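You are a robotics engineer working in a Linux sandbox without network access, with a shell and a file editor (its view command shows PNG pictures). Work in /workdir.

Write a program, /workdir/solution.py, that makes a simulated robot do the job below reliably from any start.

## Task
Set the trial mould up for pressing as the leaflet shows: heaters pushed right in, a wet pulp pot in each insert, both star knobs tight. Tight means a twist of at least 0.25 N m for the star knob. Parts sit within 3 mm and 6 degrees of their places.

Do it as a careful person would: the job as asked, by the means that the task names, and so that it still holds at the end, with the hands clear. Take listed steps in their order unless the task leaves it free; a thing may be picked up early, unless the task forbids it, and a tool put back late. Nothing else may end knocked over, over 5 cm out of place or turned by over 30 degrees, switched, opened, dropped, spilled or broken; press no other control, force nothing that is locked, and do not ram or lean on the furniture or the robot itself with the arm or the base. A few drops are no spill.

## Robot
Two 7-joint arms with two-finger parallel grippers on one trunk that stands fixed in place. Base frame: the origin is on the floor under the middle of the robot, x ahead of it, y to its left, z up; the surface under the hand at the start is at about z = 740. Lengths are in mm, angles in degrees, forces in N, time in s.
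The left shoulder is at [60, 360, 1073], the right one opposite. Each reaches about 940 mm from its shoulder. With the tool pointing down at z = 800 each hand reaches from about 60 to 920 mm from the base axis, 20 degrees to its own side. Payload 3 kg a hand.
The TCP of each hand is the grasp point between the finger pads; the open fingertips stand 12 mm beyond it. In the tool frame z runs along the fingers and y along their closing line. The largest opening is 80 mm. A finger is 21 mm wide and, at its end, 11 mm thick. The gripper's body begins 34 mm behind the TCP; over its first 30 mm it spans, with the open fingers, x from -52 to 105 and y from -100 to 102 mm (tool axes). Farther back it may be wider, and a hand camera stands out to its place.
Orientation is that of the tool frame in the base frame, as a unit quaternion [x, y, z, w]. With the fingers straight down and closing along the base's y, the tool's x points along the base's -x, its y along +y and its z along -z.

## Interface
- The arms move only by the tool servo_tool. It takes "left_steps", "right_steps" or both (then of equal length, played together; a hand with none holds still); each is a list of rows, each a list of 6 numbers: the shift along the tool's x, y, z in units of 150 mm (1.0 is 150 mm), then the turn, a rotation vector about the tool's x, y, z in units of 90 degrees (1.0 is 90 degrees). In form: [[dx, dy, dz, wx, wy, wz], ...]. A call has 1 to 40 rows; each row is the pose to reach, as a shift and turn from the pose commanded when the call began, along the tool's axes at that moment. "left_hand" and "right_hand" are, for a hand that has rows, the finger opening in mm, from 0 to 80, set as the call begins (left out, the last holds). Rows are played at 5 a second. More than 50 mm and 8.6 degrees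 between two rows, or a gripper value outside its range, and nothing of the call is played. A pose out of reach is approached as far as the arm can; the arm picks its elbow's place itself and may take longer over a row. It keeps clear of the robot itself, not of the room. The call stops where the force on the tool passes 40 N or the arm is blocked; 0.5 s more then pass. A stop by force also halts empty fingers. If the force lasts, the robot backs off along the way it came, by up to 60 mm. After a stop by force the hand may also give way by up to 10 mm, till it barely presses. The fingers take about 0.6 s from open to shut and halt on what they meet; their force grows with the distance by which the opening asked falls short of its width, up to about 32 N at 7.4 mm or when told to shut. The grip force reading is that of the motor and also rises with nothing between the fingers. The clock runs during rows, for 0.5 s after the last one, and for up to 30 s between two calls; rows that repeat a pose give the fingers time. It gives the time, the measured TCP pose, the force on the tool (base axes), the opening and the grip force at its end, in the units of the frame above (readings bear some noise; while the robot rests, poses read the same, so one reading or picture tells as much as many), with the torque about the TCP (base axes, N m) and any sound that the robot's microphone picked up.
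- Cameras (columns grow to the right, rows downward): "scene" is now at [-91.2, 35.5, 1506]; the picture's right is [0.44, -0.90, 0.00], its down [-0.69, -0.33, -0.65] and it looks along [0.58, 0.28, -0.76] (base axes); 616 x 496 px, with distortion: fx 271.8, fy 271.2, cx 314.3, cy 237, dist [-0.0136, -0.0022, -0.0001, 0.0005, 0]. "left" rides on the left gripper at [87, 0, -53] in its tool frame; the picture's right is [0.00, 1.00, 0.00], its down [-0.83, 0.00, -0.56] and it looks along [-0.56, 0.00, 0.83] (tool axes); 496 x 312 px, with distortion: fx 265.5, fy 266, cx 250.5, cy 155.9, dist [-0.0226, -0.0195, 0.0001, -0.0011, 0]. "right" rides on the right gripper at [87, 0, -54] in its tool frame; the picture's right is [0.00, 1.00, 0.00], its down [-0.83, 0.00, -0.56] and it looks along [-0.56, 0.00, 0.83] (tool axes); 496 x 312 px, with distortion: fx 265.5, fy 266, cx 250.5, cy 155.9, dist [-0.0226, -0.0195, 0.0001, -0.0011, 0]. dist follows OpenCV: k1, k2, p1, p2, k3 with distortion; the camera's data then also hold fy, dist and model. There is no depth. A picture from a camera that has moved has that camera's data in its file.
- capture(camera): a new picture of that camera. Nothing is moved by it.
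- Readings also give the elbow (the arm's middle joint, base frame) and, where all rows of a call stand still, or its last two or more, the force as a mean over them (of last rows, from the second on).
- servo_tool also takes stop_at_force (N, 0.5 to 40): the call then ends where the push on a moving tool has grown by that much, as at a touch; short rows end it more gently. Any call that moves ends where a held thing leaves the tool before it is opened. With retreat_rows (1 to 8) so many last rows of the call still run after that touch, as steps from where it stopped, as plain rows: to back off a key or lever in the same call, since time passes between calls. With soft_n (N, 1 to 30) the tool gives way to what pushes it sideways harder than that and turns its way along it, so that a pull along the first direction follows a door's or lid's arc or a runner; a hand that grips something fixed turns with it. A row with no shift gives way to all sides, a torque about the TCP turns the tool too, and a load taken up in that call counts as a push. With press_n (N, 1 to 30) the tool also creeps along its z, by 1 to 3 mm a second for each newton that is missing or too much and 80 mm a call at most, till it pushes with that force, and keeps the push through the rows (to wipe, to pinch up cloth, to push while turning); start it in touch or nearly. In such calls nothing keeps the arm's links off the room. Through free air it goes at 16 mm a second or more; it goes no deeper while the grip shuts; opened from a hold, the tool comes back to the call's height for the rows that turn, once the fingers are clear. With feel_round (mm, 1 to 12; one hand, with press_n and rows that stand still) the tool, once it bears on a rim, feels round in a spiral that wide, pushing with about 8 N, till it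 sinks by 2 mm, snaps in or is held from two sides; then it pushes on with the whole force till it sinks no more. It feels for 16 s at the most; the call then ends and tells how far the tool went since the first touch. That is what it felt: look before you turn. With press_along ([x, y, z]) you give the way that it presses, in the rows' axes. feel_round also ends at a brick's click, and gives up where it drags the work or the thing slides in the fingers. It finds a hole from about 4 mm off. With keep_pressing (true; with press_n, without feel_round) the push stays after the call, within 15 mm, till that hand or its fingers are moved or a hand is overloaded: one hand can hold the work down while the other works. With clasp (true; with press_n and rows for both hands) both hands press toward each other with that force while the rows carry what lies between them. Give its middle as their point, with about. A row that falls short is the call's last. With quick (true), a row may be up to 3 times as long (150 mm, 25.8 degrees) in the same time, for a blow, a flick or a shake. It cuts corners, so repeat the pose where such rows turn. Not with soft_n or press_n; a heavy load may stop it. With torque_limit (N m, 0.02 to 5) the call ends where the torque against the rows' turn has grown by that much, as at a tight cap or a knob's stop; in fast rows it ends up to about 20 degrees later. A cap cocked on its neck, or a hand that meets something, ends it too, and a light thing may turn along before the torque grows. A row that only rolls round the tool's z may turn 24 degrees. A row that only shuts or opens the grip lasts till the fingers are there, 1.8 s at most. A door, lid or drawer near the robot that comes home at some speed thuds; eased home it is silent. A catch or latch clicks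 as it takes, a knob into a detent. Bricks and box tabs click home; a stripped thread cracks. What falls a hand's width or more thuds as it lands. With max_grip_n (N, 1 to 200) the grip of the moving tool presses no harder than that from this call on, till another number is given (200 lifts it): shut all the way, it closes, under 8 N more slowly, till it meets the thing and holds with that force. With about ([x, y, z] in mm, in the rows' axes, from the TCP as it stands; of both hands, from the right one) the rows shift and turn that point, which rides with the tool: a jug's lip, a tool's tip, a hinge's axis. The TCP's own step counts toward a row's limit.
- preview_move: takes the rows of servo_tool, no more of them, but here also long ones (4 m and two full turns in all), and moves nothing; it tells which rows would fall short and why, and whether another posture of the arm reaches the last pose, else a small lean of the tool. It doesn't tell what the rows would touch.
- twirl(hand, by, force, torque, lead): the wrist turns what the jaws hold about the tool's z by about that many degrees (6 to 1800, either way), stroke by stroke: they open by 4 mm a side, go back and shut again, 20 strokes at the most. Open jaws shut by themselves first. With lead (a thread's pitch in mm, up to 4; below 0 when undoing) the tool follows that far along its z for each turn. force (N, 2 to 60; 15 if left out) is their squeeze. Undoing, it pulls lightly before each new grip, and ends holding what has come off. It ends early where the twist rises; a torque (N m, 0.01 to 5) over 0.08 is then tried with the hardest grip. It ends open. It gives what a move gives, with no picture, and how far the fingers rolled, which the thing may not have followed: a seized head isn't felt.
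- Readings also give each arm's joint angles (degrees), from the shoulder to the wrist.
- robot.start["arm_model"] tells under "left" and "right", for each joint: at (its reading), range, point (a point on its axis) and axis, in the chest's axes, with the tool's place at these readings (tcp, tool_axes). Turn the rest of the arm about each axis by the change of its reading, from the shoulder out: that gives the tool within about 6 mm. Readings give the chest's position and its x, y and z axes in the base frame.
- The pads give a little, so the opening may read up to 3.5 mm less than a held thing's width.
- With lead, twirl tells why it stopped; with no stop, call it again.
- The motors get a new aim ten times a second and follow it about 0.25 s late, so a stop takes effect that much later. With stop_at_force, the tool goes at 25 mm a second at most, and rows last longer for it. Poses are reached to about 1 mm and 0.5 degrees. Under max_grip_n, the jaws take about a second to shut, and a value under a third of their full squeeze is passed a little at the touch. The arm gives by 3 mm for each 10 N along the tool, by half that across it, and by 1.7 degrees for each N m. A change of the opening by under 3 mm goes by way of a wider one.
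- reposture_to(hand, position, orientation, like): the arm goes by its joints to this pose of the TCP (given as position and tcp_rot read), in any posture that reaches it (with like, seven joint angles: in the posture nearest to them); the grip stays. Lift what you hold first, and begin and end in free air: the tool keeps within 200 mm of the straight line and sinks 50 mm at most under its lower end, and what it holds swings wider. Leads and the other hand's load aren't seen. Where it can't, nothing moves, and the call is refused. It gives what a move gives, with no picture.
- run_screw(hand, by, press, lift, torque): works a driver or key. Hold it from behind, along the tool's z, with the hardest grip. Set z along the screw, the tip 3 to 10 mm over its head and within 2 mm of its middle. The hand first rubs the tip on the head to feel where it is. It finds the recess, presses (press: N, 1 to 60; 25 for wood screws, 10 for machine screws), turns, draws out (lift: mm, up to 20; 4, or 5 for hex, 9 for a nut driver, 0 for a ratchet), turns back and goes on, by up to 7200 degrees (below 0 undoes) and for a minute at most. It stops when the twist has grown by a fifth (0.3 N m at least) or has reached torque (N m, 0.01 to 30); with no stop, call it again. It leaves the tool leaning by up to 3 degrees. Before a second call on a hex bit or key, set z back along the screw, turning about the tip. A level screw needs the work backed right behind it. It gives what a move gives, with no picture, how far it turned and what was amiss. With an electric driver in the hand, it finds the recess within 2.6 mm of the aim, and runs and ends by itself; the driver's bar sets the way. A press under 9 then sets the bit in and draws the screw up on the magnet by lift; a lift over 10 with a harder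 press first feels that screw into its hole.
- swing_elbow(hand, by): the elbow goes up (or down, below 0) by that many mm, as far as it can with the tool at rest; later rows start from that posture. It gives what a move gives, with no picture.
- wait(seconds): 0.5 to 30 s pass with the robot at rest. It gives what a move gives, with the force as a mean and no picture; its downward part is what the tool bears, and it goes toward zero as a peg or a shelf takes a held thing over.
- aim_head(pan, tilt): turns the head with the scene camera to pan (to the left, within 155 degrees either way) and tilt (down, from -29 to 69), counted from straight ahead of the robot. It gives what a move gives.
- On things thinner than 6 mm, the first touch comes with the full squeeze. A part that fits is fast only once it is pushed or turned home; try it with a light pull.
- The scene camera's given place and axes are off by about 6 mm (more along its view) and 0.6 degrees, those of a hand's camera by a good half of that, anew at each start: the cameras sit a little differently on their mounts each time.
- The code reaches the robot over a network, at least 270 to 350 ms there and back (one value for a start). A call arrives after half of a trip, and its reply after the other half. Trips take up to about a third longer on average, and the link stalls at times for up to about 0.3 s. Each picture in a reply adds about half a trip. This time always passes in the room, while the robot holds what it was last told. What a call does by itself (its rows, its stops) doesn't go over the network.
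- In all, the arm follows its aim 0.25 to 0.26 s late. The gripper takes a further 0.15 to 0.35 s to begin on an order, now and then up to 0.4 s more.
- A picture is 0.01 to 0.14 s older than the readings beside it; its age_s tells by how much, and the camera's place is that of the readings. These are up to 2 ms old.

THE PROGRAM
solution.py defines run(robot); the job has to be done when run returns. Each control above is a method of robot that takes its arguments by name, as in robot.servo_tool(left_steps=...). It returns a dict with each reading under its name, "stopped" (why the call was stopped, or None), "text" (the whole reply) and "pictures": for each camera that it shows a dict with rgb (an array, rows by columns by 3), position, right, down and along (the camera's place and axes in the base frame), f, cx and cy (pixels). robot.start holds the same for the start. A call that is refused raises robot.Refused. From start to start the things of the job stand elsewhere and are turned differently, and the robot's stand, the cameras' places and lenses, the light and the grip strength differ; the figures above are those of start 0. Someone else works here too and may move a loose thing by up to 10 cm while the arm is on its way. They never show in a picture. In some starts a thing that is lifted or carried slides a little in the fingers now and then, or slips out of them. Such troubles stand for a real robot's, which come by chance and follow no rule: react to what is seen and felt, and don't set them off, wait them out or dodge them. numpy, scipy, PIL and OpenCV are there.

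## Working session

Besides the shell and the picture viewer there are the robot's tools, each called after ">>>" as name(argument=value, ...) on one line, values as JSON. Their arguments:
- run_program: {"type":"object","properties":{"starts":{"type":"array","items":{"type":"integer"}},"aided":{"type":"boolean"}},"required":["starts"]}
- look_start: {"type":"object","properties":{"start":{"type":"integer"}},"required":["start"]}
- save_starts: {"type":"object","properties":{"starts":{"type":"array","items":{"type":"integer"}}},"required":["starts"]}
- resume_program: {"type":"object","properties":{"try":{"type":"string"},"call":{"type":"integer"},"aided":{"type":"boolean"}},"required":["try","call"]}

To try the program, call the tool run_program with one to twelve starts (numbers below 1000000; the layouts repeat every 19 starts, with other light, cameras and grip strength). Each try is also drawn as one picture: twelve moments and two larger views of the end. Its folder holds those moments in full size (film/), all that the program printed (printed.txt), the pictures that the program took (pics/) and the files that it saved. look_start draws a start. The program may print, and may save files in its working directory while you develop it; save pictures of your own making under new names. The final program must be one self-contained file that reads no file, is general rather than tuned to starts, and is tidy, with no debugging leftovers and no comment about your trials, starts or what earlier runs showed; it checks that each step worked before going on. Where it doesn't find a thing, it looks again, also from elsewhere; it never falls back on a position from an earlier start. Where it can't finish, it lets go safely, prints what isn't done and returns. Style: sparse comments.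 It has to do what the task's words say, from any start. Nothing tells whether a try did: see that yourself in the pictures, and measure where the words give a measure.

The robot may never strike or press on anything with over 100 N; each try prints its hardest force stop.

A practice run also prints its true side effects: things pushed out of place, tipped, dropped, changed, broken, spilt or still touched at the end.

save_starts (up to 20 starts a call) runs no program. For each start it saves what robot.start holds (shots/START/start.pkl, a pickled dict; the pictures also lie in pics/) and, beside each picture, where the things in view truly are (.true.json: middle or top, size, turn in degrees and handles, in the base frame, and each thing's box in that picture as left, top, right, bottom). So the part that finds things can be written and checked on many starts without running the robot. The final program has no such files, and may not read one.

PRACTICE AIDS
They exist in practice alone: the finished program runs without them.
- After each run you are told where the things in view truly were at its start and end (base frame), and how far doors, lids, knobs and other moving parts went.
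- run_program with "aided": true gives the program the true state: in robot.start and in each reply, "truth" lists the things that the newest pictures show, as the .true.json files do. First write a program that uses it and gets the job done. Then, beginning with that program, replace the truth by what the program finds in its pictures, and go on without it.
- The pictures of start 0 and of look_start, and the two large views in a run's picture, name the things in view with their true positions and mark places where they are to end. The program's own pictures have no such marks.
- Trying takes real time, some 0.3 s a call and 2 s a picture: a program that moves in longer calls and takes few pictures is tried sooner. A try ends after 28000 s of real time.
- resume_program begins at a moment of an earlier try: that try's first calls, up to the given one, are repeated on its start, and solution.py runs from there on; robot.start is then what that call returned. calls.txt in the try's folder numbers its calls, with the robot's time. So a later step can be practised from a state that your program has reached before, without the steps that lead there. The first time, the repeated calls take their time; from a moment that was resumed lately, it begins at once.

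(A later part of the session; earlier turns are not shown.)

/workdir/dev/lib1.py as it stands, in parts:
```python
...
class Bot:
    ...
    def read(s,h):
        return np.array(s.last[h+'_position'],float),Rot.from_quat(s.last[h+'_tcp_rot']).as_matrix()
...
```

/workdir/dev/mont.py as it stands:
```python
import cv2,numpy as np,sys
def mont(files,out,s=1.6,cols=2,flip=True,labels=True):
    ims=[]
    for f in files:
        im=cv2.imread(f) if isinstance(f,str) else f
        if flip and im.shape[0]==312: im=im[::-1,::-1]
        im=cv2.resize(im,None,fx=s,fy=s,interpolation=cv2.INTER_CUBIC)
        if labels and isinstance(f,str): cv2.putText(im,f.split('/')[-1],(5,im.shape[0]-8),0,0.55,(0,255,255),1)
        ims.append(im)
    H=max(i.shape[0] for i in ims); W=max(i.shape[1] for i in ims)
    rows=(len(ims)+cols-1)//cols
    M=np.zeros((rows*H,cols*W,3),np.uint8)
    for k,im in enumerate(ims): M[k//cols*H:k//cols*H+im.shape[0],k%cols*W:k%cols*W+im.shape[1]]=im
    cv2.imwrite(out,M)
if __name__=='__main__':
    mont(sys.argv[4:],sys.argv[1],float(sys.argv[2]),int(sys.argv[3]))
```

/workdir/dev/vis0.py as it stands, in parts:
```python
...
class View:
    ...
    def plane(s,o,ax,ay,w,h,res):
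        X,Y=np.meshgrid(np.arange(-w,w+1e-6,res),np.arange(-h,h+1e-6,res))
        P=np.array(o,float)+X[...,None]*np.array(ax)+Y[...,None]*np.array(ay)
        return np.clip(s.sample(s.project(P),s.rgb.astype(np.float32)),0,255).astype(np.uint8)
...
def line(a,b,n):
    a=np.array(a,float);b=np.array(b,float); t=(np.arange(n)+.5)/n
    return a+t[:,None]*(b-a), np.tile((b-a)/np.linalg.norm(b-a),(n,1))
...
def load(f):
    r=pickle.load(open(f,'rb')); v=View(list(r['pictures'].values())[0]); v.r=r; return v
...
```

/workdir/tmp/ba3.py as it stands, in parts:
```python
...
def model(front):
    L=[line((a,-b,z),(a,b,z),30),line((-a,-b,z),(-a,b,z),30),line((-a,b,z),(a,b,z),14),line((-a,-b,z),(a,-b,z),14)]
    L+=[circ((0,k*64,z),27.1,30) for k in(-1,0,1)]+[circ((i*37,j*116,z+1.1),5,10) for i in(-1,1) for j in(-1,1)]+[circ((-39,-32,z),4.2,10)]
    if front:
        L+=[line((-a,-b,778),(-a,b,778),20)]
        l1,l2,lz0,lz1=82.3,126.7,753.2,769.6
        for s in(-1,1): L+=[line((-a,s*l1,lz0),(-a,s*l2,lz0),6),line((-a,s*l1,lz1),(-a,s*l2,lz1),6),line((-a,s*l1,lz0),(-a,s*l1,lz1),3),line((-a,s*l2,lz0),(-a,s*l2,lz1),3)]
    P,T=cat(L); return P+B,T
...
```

```bash
cd /workdir; cat dev/ex13.py; cat dev/ex12.py; cat dev/ex11.py; python3 dev/mont.py tmp/m.png 1.4 2 runs/019_start19/pics/0{02_left,03_right,06_left,07_right,09_left,10_right,13_left,14_right}.png
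```

```text
def run(robot):
    b=Bot(robot); X,Y=505,100
    def see(h,name,what): return b.truth(b.snap(h,name),what)
    def near(t,c): return V(*min(t,key=lambda q:np.hypot(q[0][0]-c[0],q[0][1]-c[1]))[0])
    h='right'
    b.move(h,[520,-320,900]); 
    for k,(x,y,yaw) in enumerate(((533,-320,-107+120),(620,-208,94-60+30))):
        c=V(x,y,754); t=V(X,Y+110*(2*k-1),862)
        b.move(h,c+[0,0,100],ori(yaw),grip=55,hold=1);  b.rep(h,c+[0,0,40],ori(yaw)); see(h,f'knob0{k}','star knob'); b.move(h,c,hold=1); b.move(h,grip=0,hold=4,tag='grip knob'); b.move(h,c+[0,0,130],step=25,hold=1); see(h,f'knob1{k}','star knob')
        assert b.last[h+'_gripper_width']>20
        b.move(h,t+[0,0,22],ori(90)); b.move(h,t+[0,0,8],hold=2); see(h,f'knob2{k}','star knob')
        b.move(h,t+[0,0,-12],step=2,stop_at_force=4,tag='knob on'); see(h,f'knob3{k}','star knob')
        for j in range(6):
            b.last=robot.twirl(hand=h,by=720,force=15,torque=0.4,lead=1.25); b.cmd[h]=b.read(h); b.show(h,'twirl'); print(b.last['text'][:900] if j==0 else ''); see(h,f'knob4{k}{j}','star knob')
            if b.last['stopped']: break
        b.move(h,grip=55,hold=2); b.move(h,d=V(0,0,60)); see(h,f'knob5{k}','star knob')
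    b.move(h,[450,-300,950],ori())
def run(robot):
    b=Bot(robot); X,Y=505,100
    def see(h,name,what): return b.truth(b.snap(h,name),what)
    def near(t,c): return V(*min(t,key=lambda q:np.hypot(q[0][0]-c[0],q[0][1]-c[1]))[0])
    def held(h): assert b.last[h+'_gripper_width']>5
    h='left'
    for k,(x,y,f) in enumerate(((486,284,8),(396,370,8),(393,453,12))):
        c=V(x,y,771); t=V(X,Y+64*(k-1),826)
        for tr in range(3):
            b.move(h,c+[0,0,122],ori(-90),grip=64); b.rep(h,c+[0,0,30],ori(-90)); b.move(h,c,hold=1); b.move(h,grip=0,hold=5,max_grip_n=f,tag='grip pot'); b.move(h,c+[0,0,122],step=20,hold=1); q=see(h,f'pot_grip{k}','wet pulp pot')
            if b.last[h+'_gripper_force']>2 and b.last[h+'_gripper_width']>44: break
            c[:2]=near(q,c)[:2]
        held(h)
        b.move(h,t+[0,0,74],ori(-90)); b.move(h,t+[0,1.5*k,30],hold=2); see(h,f'pot_above{k}','wet pulp pot')
        b.move(h,t+[0,1.5*k,-3],step=4,stop_at_force=3,tag='pot in'); see(h,f'pot_in{k}','wet pulp pot')
        b.move(h,grip=64,hold=5); b.move(h,d=V(0,0,70),max_grip_n=200); see(h,f'pot_done{k}','wet pulp pot')
    for k,(x,y) in enumerate(((360,118),(543,-73))):
        c=V(x,y,770); t=V(X,Y+110*(1-2*k),820)
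        b.move(h,c+[0,0,129],ori(-90),grip=45); b.rep(h,c+[0,0,30],ori(-90)); b.move(h,c,hold=1); b.move(h,grip=0,hold=4,tag='grip sleeve'); b.move(h,c+[0,0,129],hold=1); held(h)
        b.move(h,t+[0,0,79],ori(-90)); b.move(h,t+[0,2.5*k,62],hold=2); see(h,f'sl_above{k}','stop sleeve')
        b.move(h,t+[0,2.5*k,-4],step=4,stop_at_force=8,tag='sleeve in'); see(h,f'sl_in{k}','stop sleeve')
        if b.cmd[h][0][2]>t[2]+4:
            b.move(h,hold=1,press_n=10,feel_round=5,tag='feel'); see(h,f'sl_feel{k}','stop sleeve')
            b.move(h,t+[0,0,-4]+(b.cmd[h][0]-t)*[1,1,0],step=4,stop_at_force=8,tag='sleeve in')
        b.move(h,grip=45,hold=3); b.move(h,d=V(0,0,80)); see(h,f'sl_done{k}','stop sleeve')
    c=V(614,397,776)
    b.move(h,c+[0,0,117],ori(-70),grip=70); b.rep(h,c+[0,0,40],ori(-70)); b.move(h,c,hold=1); b.move(h,grip=0,hold=4,tag='grip plate'); b.move(h,d=V(0,0,10),step=5); b.move(h,c+[0,0,135],step=25,hold=1,tag='lift plate'); see(h,'plate2','punch plate'); held(h)
    t=V(X,Y,830)
    b.move(h,t+[0,0,76],ori(-90),step=30); b.move(h,t+[0,0,34],step=15,hold=2); q=see(h,'plate3','punch plate')
    b.move(h,d=V(X-q[0][0][0],Y-q[0][0][1],0),hold=1)
    b.move(h,d=V(0,0,-40),step=3,stop_at_force=10,tag='plate in'); see(h,'plate4','punch plate')
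    b.move(h,d=V(0,0,-10),step=2,stop_at_force=15,tag='plate push'); see(h,'plate5','punch plate')
    b.move(h,grip=66,hold=3); b.move(h,d=V(0,0,100)); see(h,'plate6','punch plate')
    p,R=b.look(h,[X,Y,800],220,0,0); b.move(h,p,R,hold=2); see(h,'plate7','punch plate')
    b.move(h,[450,500,1000],ori())
def run(robot):
    b=Bot(robot); X,Y=505,100
    def see(h,name,what): return b.truth(b.snap(h,name),what)
    def near(t,c): return V(*min(t,key=lambda q:np.hypot(q[0][0]-c[0],q[0][1]-c[1]))[0])
    def held(h): assert b.last[h+'_gripper_width']>5
    b.move('right',[450,-500,1000],ori())
    h='left'
    b.move(h,[500,200,950],ori()); b.move(h,[450,228,900]); b.rep(h,[400,228,900],ori())
    for k,(x,y,off) in enumerate(((354,228,0),(323,374,1.5),(392,568,3))):
        c=V(x,y,770); t=V(X,Y+64*(k-1),808)
        b.move(h,c+[0,0,120],ori(0),grip=72); b.rep(h,c+[0,0,40],ori(0)); b.move(h,c,hold=1); b.move(h,grip=0,hold=4,tag='grip insert'); b.move(h,d=V(0,0,10),step=5); b.move(h,c+[0,0,125],step=25,hold=1); held(h)
        b.move(h,t+[0,0,87],ori(-90),step=30); b.move(h,t+[0,off,20],hold=2); see(h,f'ins_above{k}','cavity insert'); held(h)
        b.move(h,t+[0,off,-6],step=3,stop_at_force=8,tag='insert in'); see(h,f'ins_in{k}','cavity insert')
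        if b.cmd[h][0][2]>t[2]+4:
            b.move(h,hold=1,press_n=12,feel_round=5,tag='feel'); see(h,f'ins_feel{k}','cavity insert')
        b.move(h,d=V(0,0,-10),step=2,stop_at_force=10,tag='insert push')
        b.move(h,grip=66,hold=3); b.move(h,d=V(0,0,82)); see(h,f'ins_done{k}','cavity insert')
    for k,(x,y,f) in enumerate(((486,284,4),(396,370,4),(393,453,4))):
        c=V(x,y,777); t=V(X,Y+64*(k-1),826)
        b.move(h,c+[0,0,122],ori(-90),grip=64); b.rep(h,c+[0,0,30],ori(-90)); b.move(h,c,hold=1); b.move(h,grip=0,hold=8,max_grip_n=f,tag='grip pot'); b.move(h,c+[0,0,122],hold=1); see(h,f'pot_grip{k}','wet pulp pot'); held(h)
        b.move(h,t+[0,0,74],ori(-90)); b.move(h,t+[0,1.5*k,30],hold=2); see(h,f'pot_above{k}','wet pulp pot')
        b.move(h,t+[0,1.5*k,-3],step=4,stop_at_force=3,tag='pot in'); see(h,f'pot_in{k}','wet pulp pot')
        b.move(h,grip=64,hold=5); b.move(h,d=V(0,0,70),max_grip_n=200); see(h,f'pot_done{k}','wet pulp pot')
    for k,(x,y) in enumerate(((360,118),(543,-73))):
        c=V(x,y,770); t=V(X,Y+110*(1-2*k),820)
        b.move(h,c+[0,0,129],ori(-90),grip=45); b.rep(h,c+[0,0,30],ori(-90)); b.move(h,c,hold=1); b.move(h,grip=0,hold=4,tag='grip sleeve'); b.move(h,c+[0,0,129],hold=1); held(h)
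        b.move(h,t+[0,0,79],ori(-90)); b.move(h,t+[0,2.5*k,62],hold=2); see(h,f'sl_above{k}','stop sleeve')
        b.move(h,t+[0,2.5*k,-4],step=4,stop_at_force=8,tag='sleeve in'); see(h,f'sl_in{k}','stop sleeve')
        if b.cmd[h][0][2]>t[2]+4:
            b.move(h,hold=1,press_n=10,feel_round=5,tag='feel'); see(h,f'sl_feel{k}','stop sleeve')
            b.move(h,t+[0,0,-4]+(b.cmd[h][0]-t)*[1,1,0],step=4,stop_at_force=8,tag='sleeve in')
        b.move(h,grip=45,hold=3); b.move(h,d=V(0,0,80)); see(h,f'sl_done{k}','stop sleeve')
    c=V(614,397,776)
    b.move(h,c+[0,0,117],ori(-70),grip=70); b.rep(h,c+[0,0,40],ori(-70)); b.move(h,c,hold=1); b.move(h,grip=0,hold=4,tag='grip plate'); b.move(h,d=V(0,0,10),step=5); b.move(h,c+[0,0,135],step=25,hold=1,tag='lift plate'); see(h,'plate2','punch plate'); held(h)
    t=V(X,Y,830)
    b.move(h,t+[0,0,76],ori(-90),step=30); b.move(h,t+[0,0,34],step=15,hold=2); q=see(h,'plate3','punch plate')
    b.move(h,d=V(X-q[0][0][0],Y-q[0][0][1],0),hold=1)
    b.move(h,d=V(0,0,-40),step=3,stop_at_force=10,tag='plate in'); see(h,'plate4','punch plate')
    b.move(h,d=V(0,0,-10),step=2,stop_at_force=15,tag='plate push'); see(h,'plate5','punch plate')
    b.move(h,grip=66,hold=3); b.move(h,d=V(0,0,100)); see(h,'plate6','punch plate')
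    p,R=b.look(h,[X,Y,800],220,0,0); b.move(h,p,R,hold=2); see(h,'plate7','punch plate')
    b.move(h,[450,500,1000],ori())
```

View /workdir/tmp/m.png

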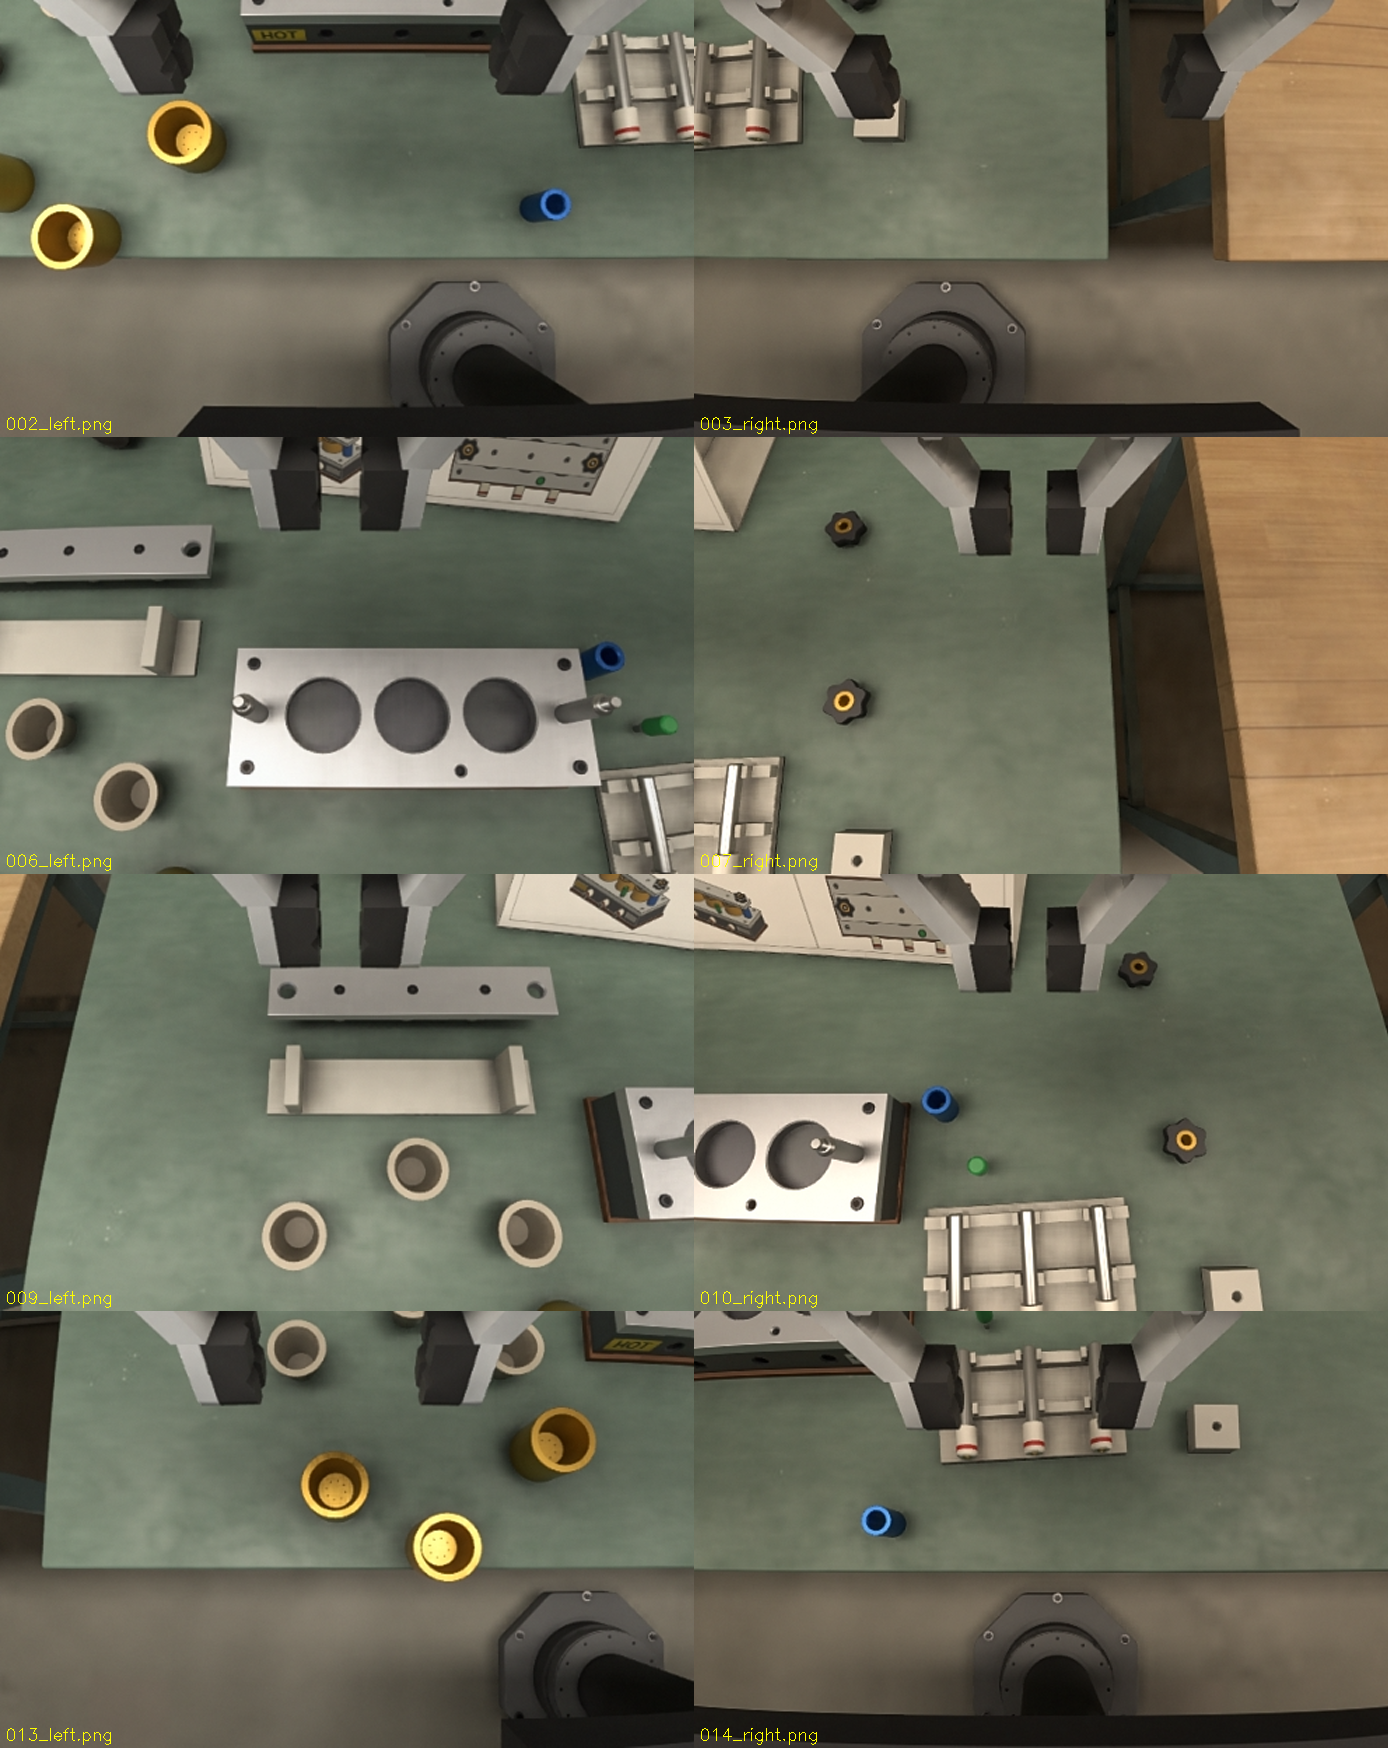

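```bash
cd /workdir; python3 dev/mont.py tmp/m.png 0.9 4 $(for s in 20 21 22 23 24 25 26 28 29; do echo runs/019_start$s/pics/0{06_left,09_left,10_right,14_right}.png; done)
```

```text
(no output)
```

View /workdir/tmp/m.png

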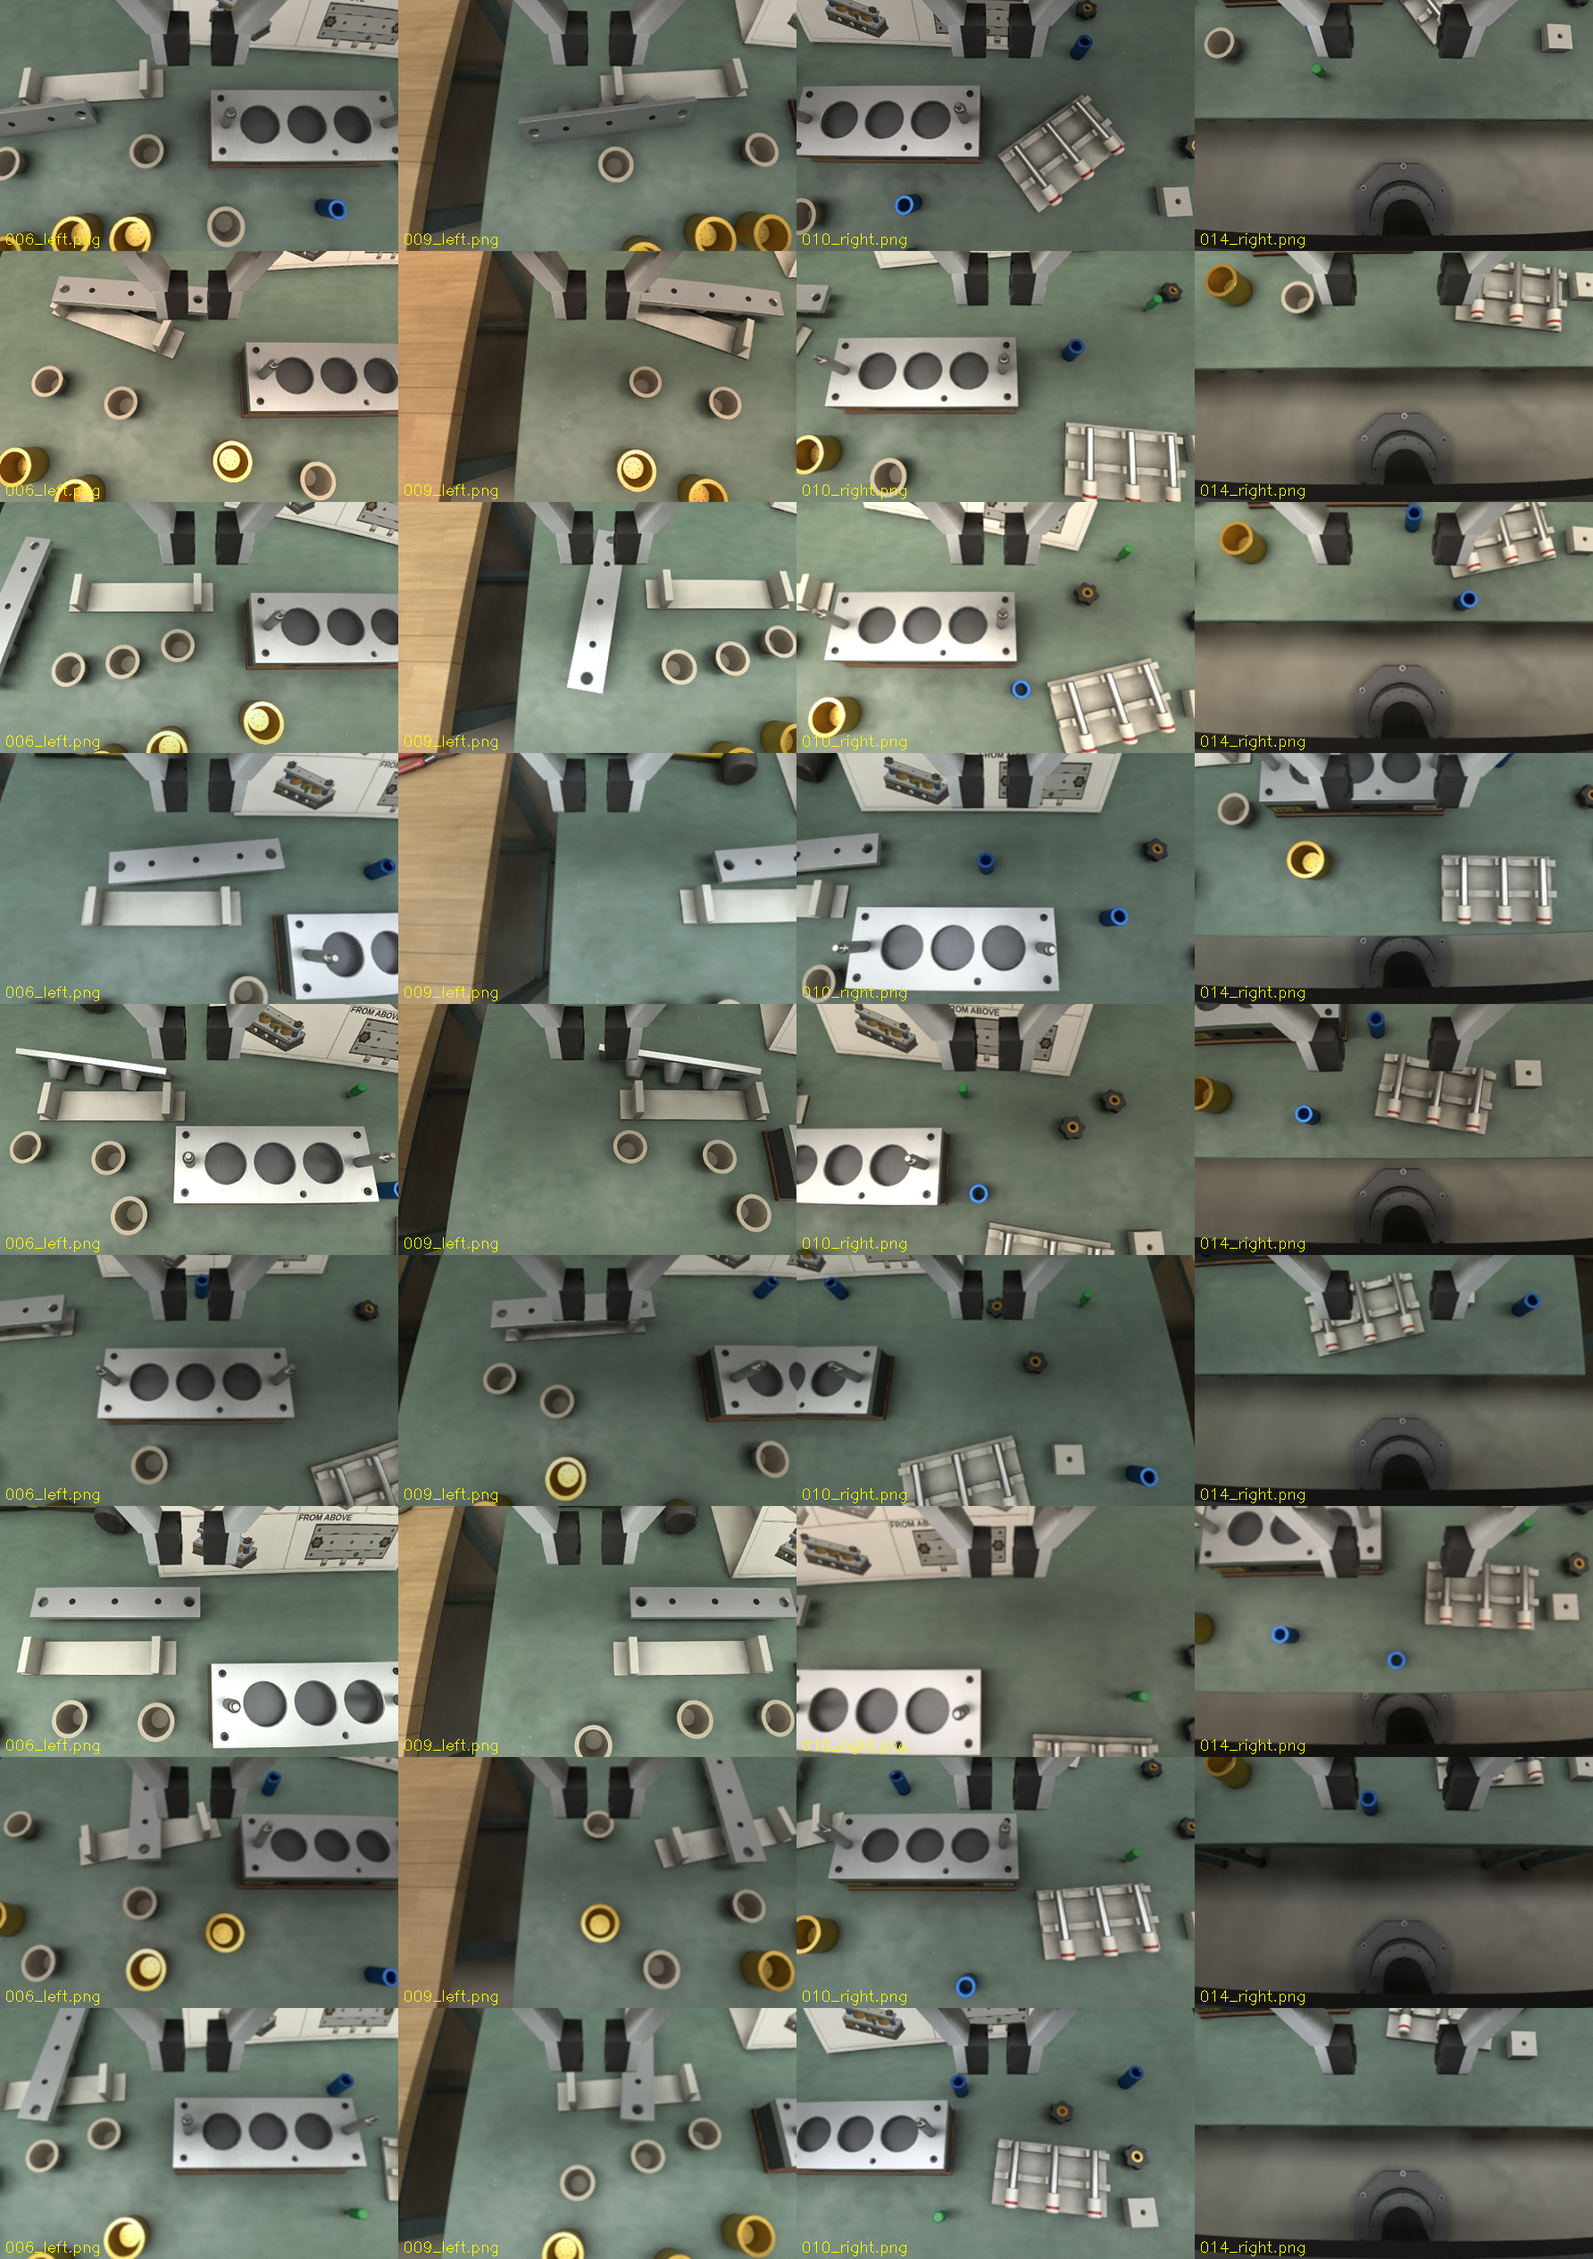

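```bash
cd /workdir; cat > tmp/f1.py <<'E'
import sys; sys.path.insert(0,'dev')
from vis0 import *
ims=[]
for s,ks in((19,(0,1,2,6)),(26,(0,1,3,7))):
    S=pickle.load(open(f'runs/019_start{s}/survey.pkl','rb'))
    for k in ks:
        d=S[k]; v=View(d['pic']); h=d['hand']; r=d['read']
        p=np.array(r[h+'_position']); R=Rot.from_quat(r[h+'_tcp_rot']).as_matrix()
        print(s,k,h,r[h+'_gripper_width'],R.T@(v.p-p),(R.T@v.R).round(3).ravel())
        im=v.plane(p+R@[10.5,0,-5],R[:,1],R[:,2],70,25,0.18)
        for z in range(-20,21,10): cv2.line(im,(0,int((z+30)/.18)),(12,int((z+30)/.18)),(255,0,0),1)
        for y in range(-60,61,10): cv2.line(im,(int((y+70)/.18),0),(int((y+70)/.18),12),(255,0,0),1)
        ims.append(im)
cv2.imwrite('tmp/m.png',np.vstack([np.hstack(ims[i:i+2]) for i in range(0,8,2)])[:,:,::-1])
E
python3 tmp/f1.py
```

```text
19 0 left 79.9 [ 86.97   0.16 -52.77] [-0.   -0.83 -0.56  1.   -0.   -0.    0.   -0.56  0.83]
19 1 right 80.1 [ 82.58   1.61 -50.92] [-0.   -0.83 -0.56  1.   -0.    0.   -0.   -0.56  0.83]
19 2 left 10.3 [ 87.11  -0.6  -53.78] [-0.   -0.83 -0.56  1.   -0.   -0.    0.   -0.56  0.83]
19 6 left 40.2 [ 85.59  -0.4  -55.19] [-0.   -0.83 -0.56  1.   -0.   -0.    0.   -0.56  0.83]
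26 0 left 79.9 [ 88.44   0.54 -53.88] [-0.   -0.83 -0.56  1.   -0.   -0.   -0.   -0.56  0.83]
26 1 right 79.8 [ 87.65  -1.2  -49.95] [ 0.   -0.83 -0.56  1.   -0.    0.   -0.   -0.56  0.83]
26 3 right 10.1 [ 87.62  -0.77 -50.64] [-0.   -0.83 -0.56  1.   -0.    0.   -0.   -0.56  0.83]
26 7 right 40.0 [ 88.69  -1.41 -50.51] [-0.   -0.82 -0.56  1.   -0.    0.   -0.   -0.56  0.82]
```

View /workdir/tmp/m.png

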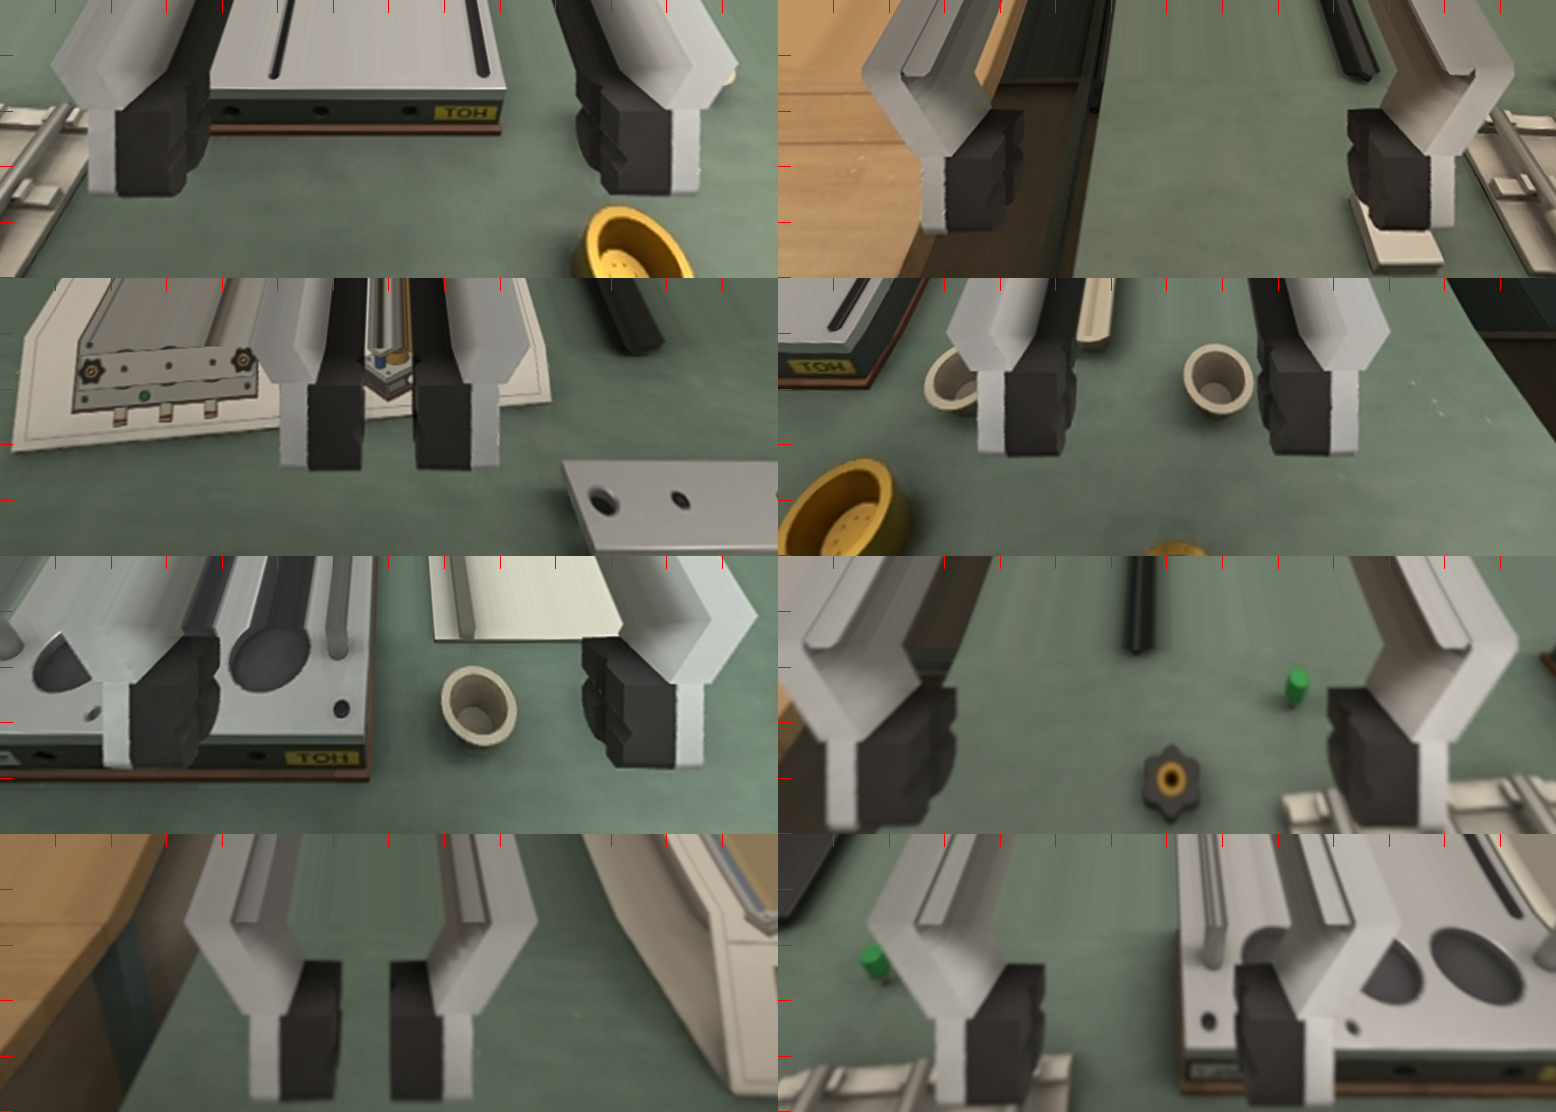

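```bash
cd /workdir; cat > src/a_core.py <<'E'
"""Sets the trial mould up for pressing, in the leaflet's order: heaters, sensor,
inserts, pots, stop sleeves, punch plate, star knobs. Millimetres and degrees."""
from dataclasses import dataclass

import cv2
import numpy as np
from scipy import ndimage
from scipy.optimize import least_squares
from scipy.spatial.transform import Rotation

TABLE = 740.0
EX, EY, EZ = np.eye(3)


def vec(*values):
    return np.array(values, float)


def at_height(point, z):
    return vec(point[0], point[1], z)


def norm(v):
    return float(np.linalg.norm(v))


def wrap(angle, period=360.0):
    return (angle + period / 2) % period - period / 2


def turn(rotvec):
    return Rotation.from_rotvec(rotvec, degrees=True).as_matrix()


def rotvec(matrix):
    return Rotation.from_matrix(matrix).as_rotvec(degrees=True)


def heading(yaw):
    return vec(np.cos(np.radians(yaw)), np.sin(np.radians(yaw)), 0)


def bearing(v):
    return float(np.degrees(np.arctan2(v[1], v[0])))


def tool_axes(yaw, lean=0.0):
    """Fingers down with the camera looking toward `yaw`; a lean tips the fingers that way."""
    return turn(yaw * EZ) @ turn(-lean * EY) @ np.diag([-1.0, 1.0, -1.0])


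def circle(centre, radius, n, u=EX, v=EY):
    """Points on a circle, and their tangents."""
    a = np.arange(n)[:, None] * 2 * np.pi / n
    return centre + radius * (np.cos(a) * u + np.sin(a) * v), np.cos(a) * v - np.sin(a) * u


def segment(a, b, n):
    a, b = vec(*a), vec(*b)
    return a + (np.arange(n)[:, None] + 0.5) / n * (b - a), np.tile((b - a) / norm(b - a), (n, 1))


def join(curves):
    return np.vstack([c[0] for c in curves]), np.vstack([c[1] for c in curves])


def corners(low, high):
    return np.array([(x, y, z) for x in (low[0], high[0]) for y in (low[1], high[1])
                     for z in (low[2], high[2])], float)


def drum(foot, radius, height):
    ring = circle(foot, radius, 16)[0]
    return np.vstack([ring, ring + height * EZ])


E
cat > src/b_view.py <<'E'
# ---------------------------------------------------------------- pictures

class View:
    """A hand camera's picture, placed by the tool's pose and the camera's mount."""

    def __init__(self, picture, tcp, axes, opening, mount):
        self.rgb = cv2.GaussianBlur(picture["rgb"].astype(np.float32), (0, 0), 0.5)
        self.height, self.width = self.rgb.shape[:2]
        self.focal = vec(picture["f"], picture.get("fy", picture["f"]))
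        self.middle = vec(picture["cx"], picture["cy"])
        self.dist = picture.get("dist", [0.0] * 5)
        self.tcp, self.tool, self.opening = tcp, axes, opening
        self.place(mount)

    def place(self, mount):
        self.eye = self.tcp + self.tool @ mount[0]
        self.axes = self.tool @ mount[1]
        self.clear = np.ones((self.height, self.width), np.uint8)
        for side in (-1, 1):
            for inner, outer, back, front in ((0, 16, -14, 13), (4, 29, -36, -8)):
                box = corners((-11.5, side * (self.opening / 2 + inner - 1), back),
                              (11.5, side * (self.opening / 2 + outer), front))
                self.paint(self.clear, self.tcp + box @ self.tool.T)

    def paint(self, mask, solid, value=0):
        hull = cv2.convexHull(np.clip(self.project(solid), -2000, 2000).astype(np.int32))
        cv2.fillConvexPoly(mask, hull, value)

    def project(self, points):
        q = (points - self.eye) @ self.axes
        depth = np.maximum(q[..., 2], 1.0)
        x, y = q[..., 0] / depth, q[..., 1] / depth
        k1, k2, p1, p2, k3 = self.dist
        r2 = np.minimum(x * x + y * y, 1.6)
        gain = 1 + r2 * (k1 + r2 * (k2 + r2 * k3))
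        u = x * gain + 2 * p1 * x * y + p2 * (r2 + 2 * x * x)
        v = y * gain + p1 * (r2 + 2 * y * y) + 2 * p2 * x * y
        return np.stack([u, v], -1) * self.focal + self.middle

    def ray(self, pixel):
        matrix = np.array([[self.focal[0], 0, self.middle[0]], [0, self.focal[1], self.middle[1]], [0, 0, 1]])
        x, y = cv2.undistortPoints(vec(*pixel).reshape(1, 1, 2), matrix, vec(*self.dist)).ravel()
        return self.axes @ vec(x, y, 1)

    def on_level(self, pixel, z):
        ray = self.ray(pixel)
        return self.eye + ray * (z - self.eye[2]) / min(ray[2], -1e-3)

    def sample(self, image, pixels, smooth=cv2.INTER_LINEAR):
        flat = pixels.ndim == 2
        grid = np.clip(pixels[None] if flat else pixels, -9, 2000).astype(np.float32)
        out = cv2.remap(image, grid[..., 0], grid[..., 1], smooth, borderMode=cv2.BORDER_REPLICATE)
        return out[0] if flat else out

    def sees(self, points, mask=None):
        pixels = self.project(points)
        inside = (pixels > 2).all(-1) & (pixels < (self.width - 3, self.height - 3)).all(-1)
        return inside & (self.sample(self.clear if mask is None else mask, pixels, cv2.INTER_NEAREST) > 0)

    def colour(self, points):
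        return self.sample(self.rgb, self.project(points))

    def edges(self, points, tangents, reach):
        """The picture's edges within `reach` pixels of model edges: places, normals, validity."""
        pixels = self.project(points)
        along = self.project(points + 0.2 * tangents) - pixels
        along /= np.linalg.norm(along, axis=1, keepdims=True) + 1e-9
        normal = np.c_[-along[:, 1], along[:, 0]]
        offsets = np.arange(-reach - 1, reach + 1.01, 0.25)
        line = pixels[:, None] + offsets[:, None] * normal[:, None]
        profile = sum(self.sample(self.rgb, line + k * along[:, None], cv2.INTER_CUBIC) for k in (-0.7, 0, 0.7)) / 3
        slope = np.linalg.norm(profile[:, 4:] - profile[:, :-4], axis=2)
        offsets = offsets[2:-2]
        peaks = (slope[:, 1:-1] >= slope[:, :-2]) & (slope[:, 1:-1] > slope[:, 2:])
        score = slope[:, 1:-1] * peaks * np.exp(-0.5 * (offsets[1:-1] / reach) ** 2)
        rows, best = np.arange(len(points)), score.argmax(1) + 1
        before, peak, after = slope[rows, best - 1], slope[rows, best], slope[rows, best + 1]
        shift = offsets[best] + 0.125 * (before - after) / np.minimum(before - 2 * peak + after, -1e-6)
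        return pixels + shift[:, None] * normal, normal, score.max(1) > 5


def fit_edges(views, model, guess, spread, reaches=(4, 2, 1.5), masks=None):
    """Moves a model's edges onto the pictures' edges.

    model(view, parameters) gives points and tangents; spread is the guess's uncertainty.
    Returns the parameters, the share of the visible edges that fit, and their number."""
    guess = vec(*guess)
    best, share, count = guess, 0.0, 0
    for reach in reaches:
        matches, visible = [], 0
        for i, view in enumerate(views):
            points, tangents = model(view, best)
            found, normal, valid = view.edges(points, tangents, reach)
            seen = view.sees(points, masks and masks[i])
            visible += seen.sum()
            matches.append((view, valid & seen, found[valid & seen], normal[valid & seen]))
        if sum(len(m[2]) for m in matches) < 6:
            return best, 0.0, 0

        def misfit(p):
            return np.concatenate([((view.project(model(view, p)[0][used]) - found) * normal).sum(1)
                                   for view, used, found, normal in matches])

        def cost(p):
            error, scale = misfit(p), 0.3 * reach
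            robust = np.sign(error) * scale * np.sqrt(np.log1p((error / scale) ** 2))
            return np.r_[robust, (p - guess) / spread]

        best = guess + least_squares(lambda d: cost(guess + d), best - guess, max_nfev=15).x
        count = int((np.abs(misfit(best)) < 1.0).sum())
        share = count / visible
    return best, share, count


E
cat > tmp/f2.py <<'E'
import pickle,sys
exec(open('src/a_core.py').read()+open('src/b_view.py').read())
np.set_printoptions(precision=2,suppress=True,linewidth=200)
def given(d):
    h=d['hand']; r=d['read']; p=vec(*r[h+'_position']); R=Rotation.from_quat(r[h+'_tcp_rot']).as_matrix(); pic=d['pic']
    C=np.c_[pic['right'],pic['down'],pic['along']]
    return p,R,R.T@(vec(*pic['position'])-p),R.T@C
for s in (19,20,21,22,23,24,25,26,28,29):
    S=pickle.load(open(f'runs/019_start{s}/survey.pkl','rb')); 
    for h in('left','right'):
        G=[given(d) for d in S if d['hand']==h]
        m=np.array([g[2] for g in G]); Rn=np.c_[[0,1,0],[-.8263,0,-.5633],[-.5633,0,.8263]]
        w=np.array([rotvec(g[3]@Rn.T) for g in G])
        print(s,h,m.mean(0),m.std(0),w.mean(0),w.std(0))
for s in (0,1,2,3):
    st=pickle.load(open(f'shots/{s}/start.pkl','rb'))
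    for h in('left','right'):
        g=given(dict(hand=h,read=st,pic=st['pictures'][h])); print(s,h,g[2],rotvec(g[3]@Rn.T),st['pictures'][h].keys())
E
python3 tmp/f2.py
```

```text
19 left [ 86.48  -0.29 -53.79] [0.61 0.28 0.89] [0.03 0.04 0.06] [0.03 0.06 0.04]
19 right [ 83.98   0.62 -50.43] [0.82 0.6  0.47] [-0.02  0.06  0.02] [0.07 0.07 0.07]
20 left [ 86.63  -1.63 -53.42] [0.33 0.5  0.66] [-0.08  0.07  0.02] [0.05 0.1  0.07]
20 right [ 86.01   0.06 -52.99] [0.66 1.21 0.26] [-0.05  0.04 -0.  ] [0.09 0.12 0.04]
21 left [ 85.94  -0.36 -54.79] [0.69 1.66 0.72] [ 0.04  0.11 -0.05] [0.08 0.06 0.08]
21 right [ 86.63   0.35 -52.62] [0.35 0.53 0.75] [ 0.01  0.06 -0.  ] [0.07 0.04 0.06]
22 left [ 88.29  -0.56 -53.11] [0.16 0.58 0.7 ] [ 0.03  0.12 -0.04] [0.1  0.06 0.1 ]
22 right [ 85.96  -0.66 -52.8 ] [1.13 0.19 0.66] [ 0.01  0.04 -0.02] [0.08 0.01 0.07]
23 left [ 86.25   0.82 -55.7 ] [0.52 0.85 1.55] [-0.04  0.14 -0.09] [0.09 0.04 0.12]
23 right [ 86.68   1.14 -52.46] [0.61 0.36 0.54] [-0.11  0.07 -0.11] [0.03 0.08 0.05]
24 left [ 86.34   0.46 -54.41] [0.99 0.62 0.2 ] [ 0.02  0.02 -0.07] [0.09 0.1  0.05]
24 right [ 86.38   0.33 -52.92] [0.63 0.36 0.8 ] [-0.02  0.04  0.01] [0.08 0.09 0.06]
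25 left [ 87.64  -0.91 -54.49] [0.48 1.34 0.49] [ 0.11  0.12 -0.05] [0.08 0.07 0.08]
25 right [ 86.26  -0.12 -52.65] [0.78 0.38 0.56] [-0.02  0.05 -0.02] [0.11 0.05 0.1 ]
26 left [ 88.64   0.77 -54.35] [0.64 0.86 0.47] [-0.04  0.03 -0.01] [0.14 0.03 0.12]
26 right [ 88.26  -1.01 -50.6 ] [0.65 0.31 0.48] [-0.09 -0.    0.02] [0.02 0.05 0.04]
28 left [ 86.82  -1.8  -53.87] [0.65 0.83 0.5 ] [ 0.   -0.02  0.05] [0.06 0.05 0.08]
28 right [ 85.84   0.02 -53.29] [0.73 0.37 0.74] [ 0.04  0.02 -0.05] [0.13 0.04 0.05]
29 left [ 87.22  -1.06 -54.61] [0.4  0.38 0.62] [-0.02  0.1   0.03] [0.07 0.03 0.06]
29 right [ 85.1   -0.39 -52.83] [0.5  0.92 1.3 ] [-0.02  0.08  0.01] [0.1  0.07 0.06]
0 left [ 85.5   0.4 -54.8] [-0.    0.01 -0.12] dict_keys(['position', 'right', 'down', 'along', 'f', 'cx', 'cy', 'fy', 'dist', 'model', 'age_s', 'rgb'])
0 right [ 87.4   1.3 -54.2] [ 0.04  0.08 -0.09] dict_keys(['position', 'right', 'down', 'along', 'f', 'cx', 'cy', 'fy', 'dist', 'model', 'age_s', 'rgb'])
1 left [ 88.1   1.5 -54.7] [ 0.04  0.22 -0.05] dict_keys(['position', 'right', 'down', 'along', 'f', 'cx', 'cy', 'fy', 'dist', 'model', 'age_s', 'rgb'])
1 right [ 87.4  -0.3 -51.4] [ 0.01  0.05 -0.02] dict_keys(['position', 'right', 'down', 'along', 'f', 'cx', 'cy', 'fy', 'dist', 'model', 'age_s', 'rgb'])
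2 left [ 85.89   1.1  -54.47] [ 0.01  0.22 -0.11] dict_keys(['position', 'right', 'down', 'along', 'f', 'cx', 'cy', 'fy', 'dist', 'model', 'age_s', 'rgb'])
2 right [ 85.6   -0.2  -51.57] [ 0.09  0.16 -0.07] dict_keys(['position', 'right', 'down', 'along', 'f', 'cx', 'cy', 'fy', 'dist', 'model', 'age_s', 'rgb'])
3 left [ 86.5   -1.17 -53.8 ] [ 0.02  0.12 -0.12] dict_keys(['position', 'right', 'down', 'along', 'f', 'cx', 'cy', 'fy', 'dist', 'model', 'age_s', 'rgb'])
3 right [ 86.8   0.2 -53.8] [ 0.08  0.09 -0.1 ] dict_keys(['position', 'right', 'down', 'along', 'f', 'cx', 'cy', 'fy', 'dist', 'model', 'age_s', 'rgb'])
```

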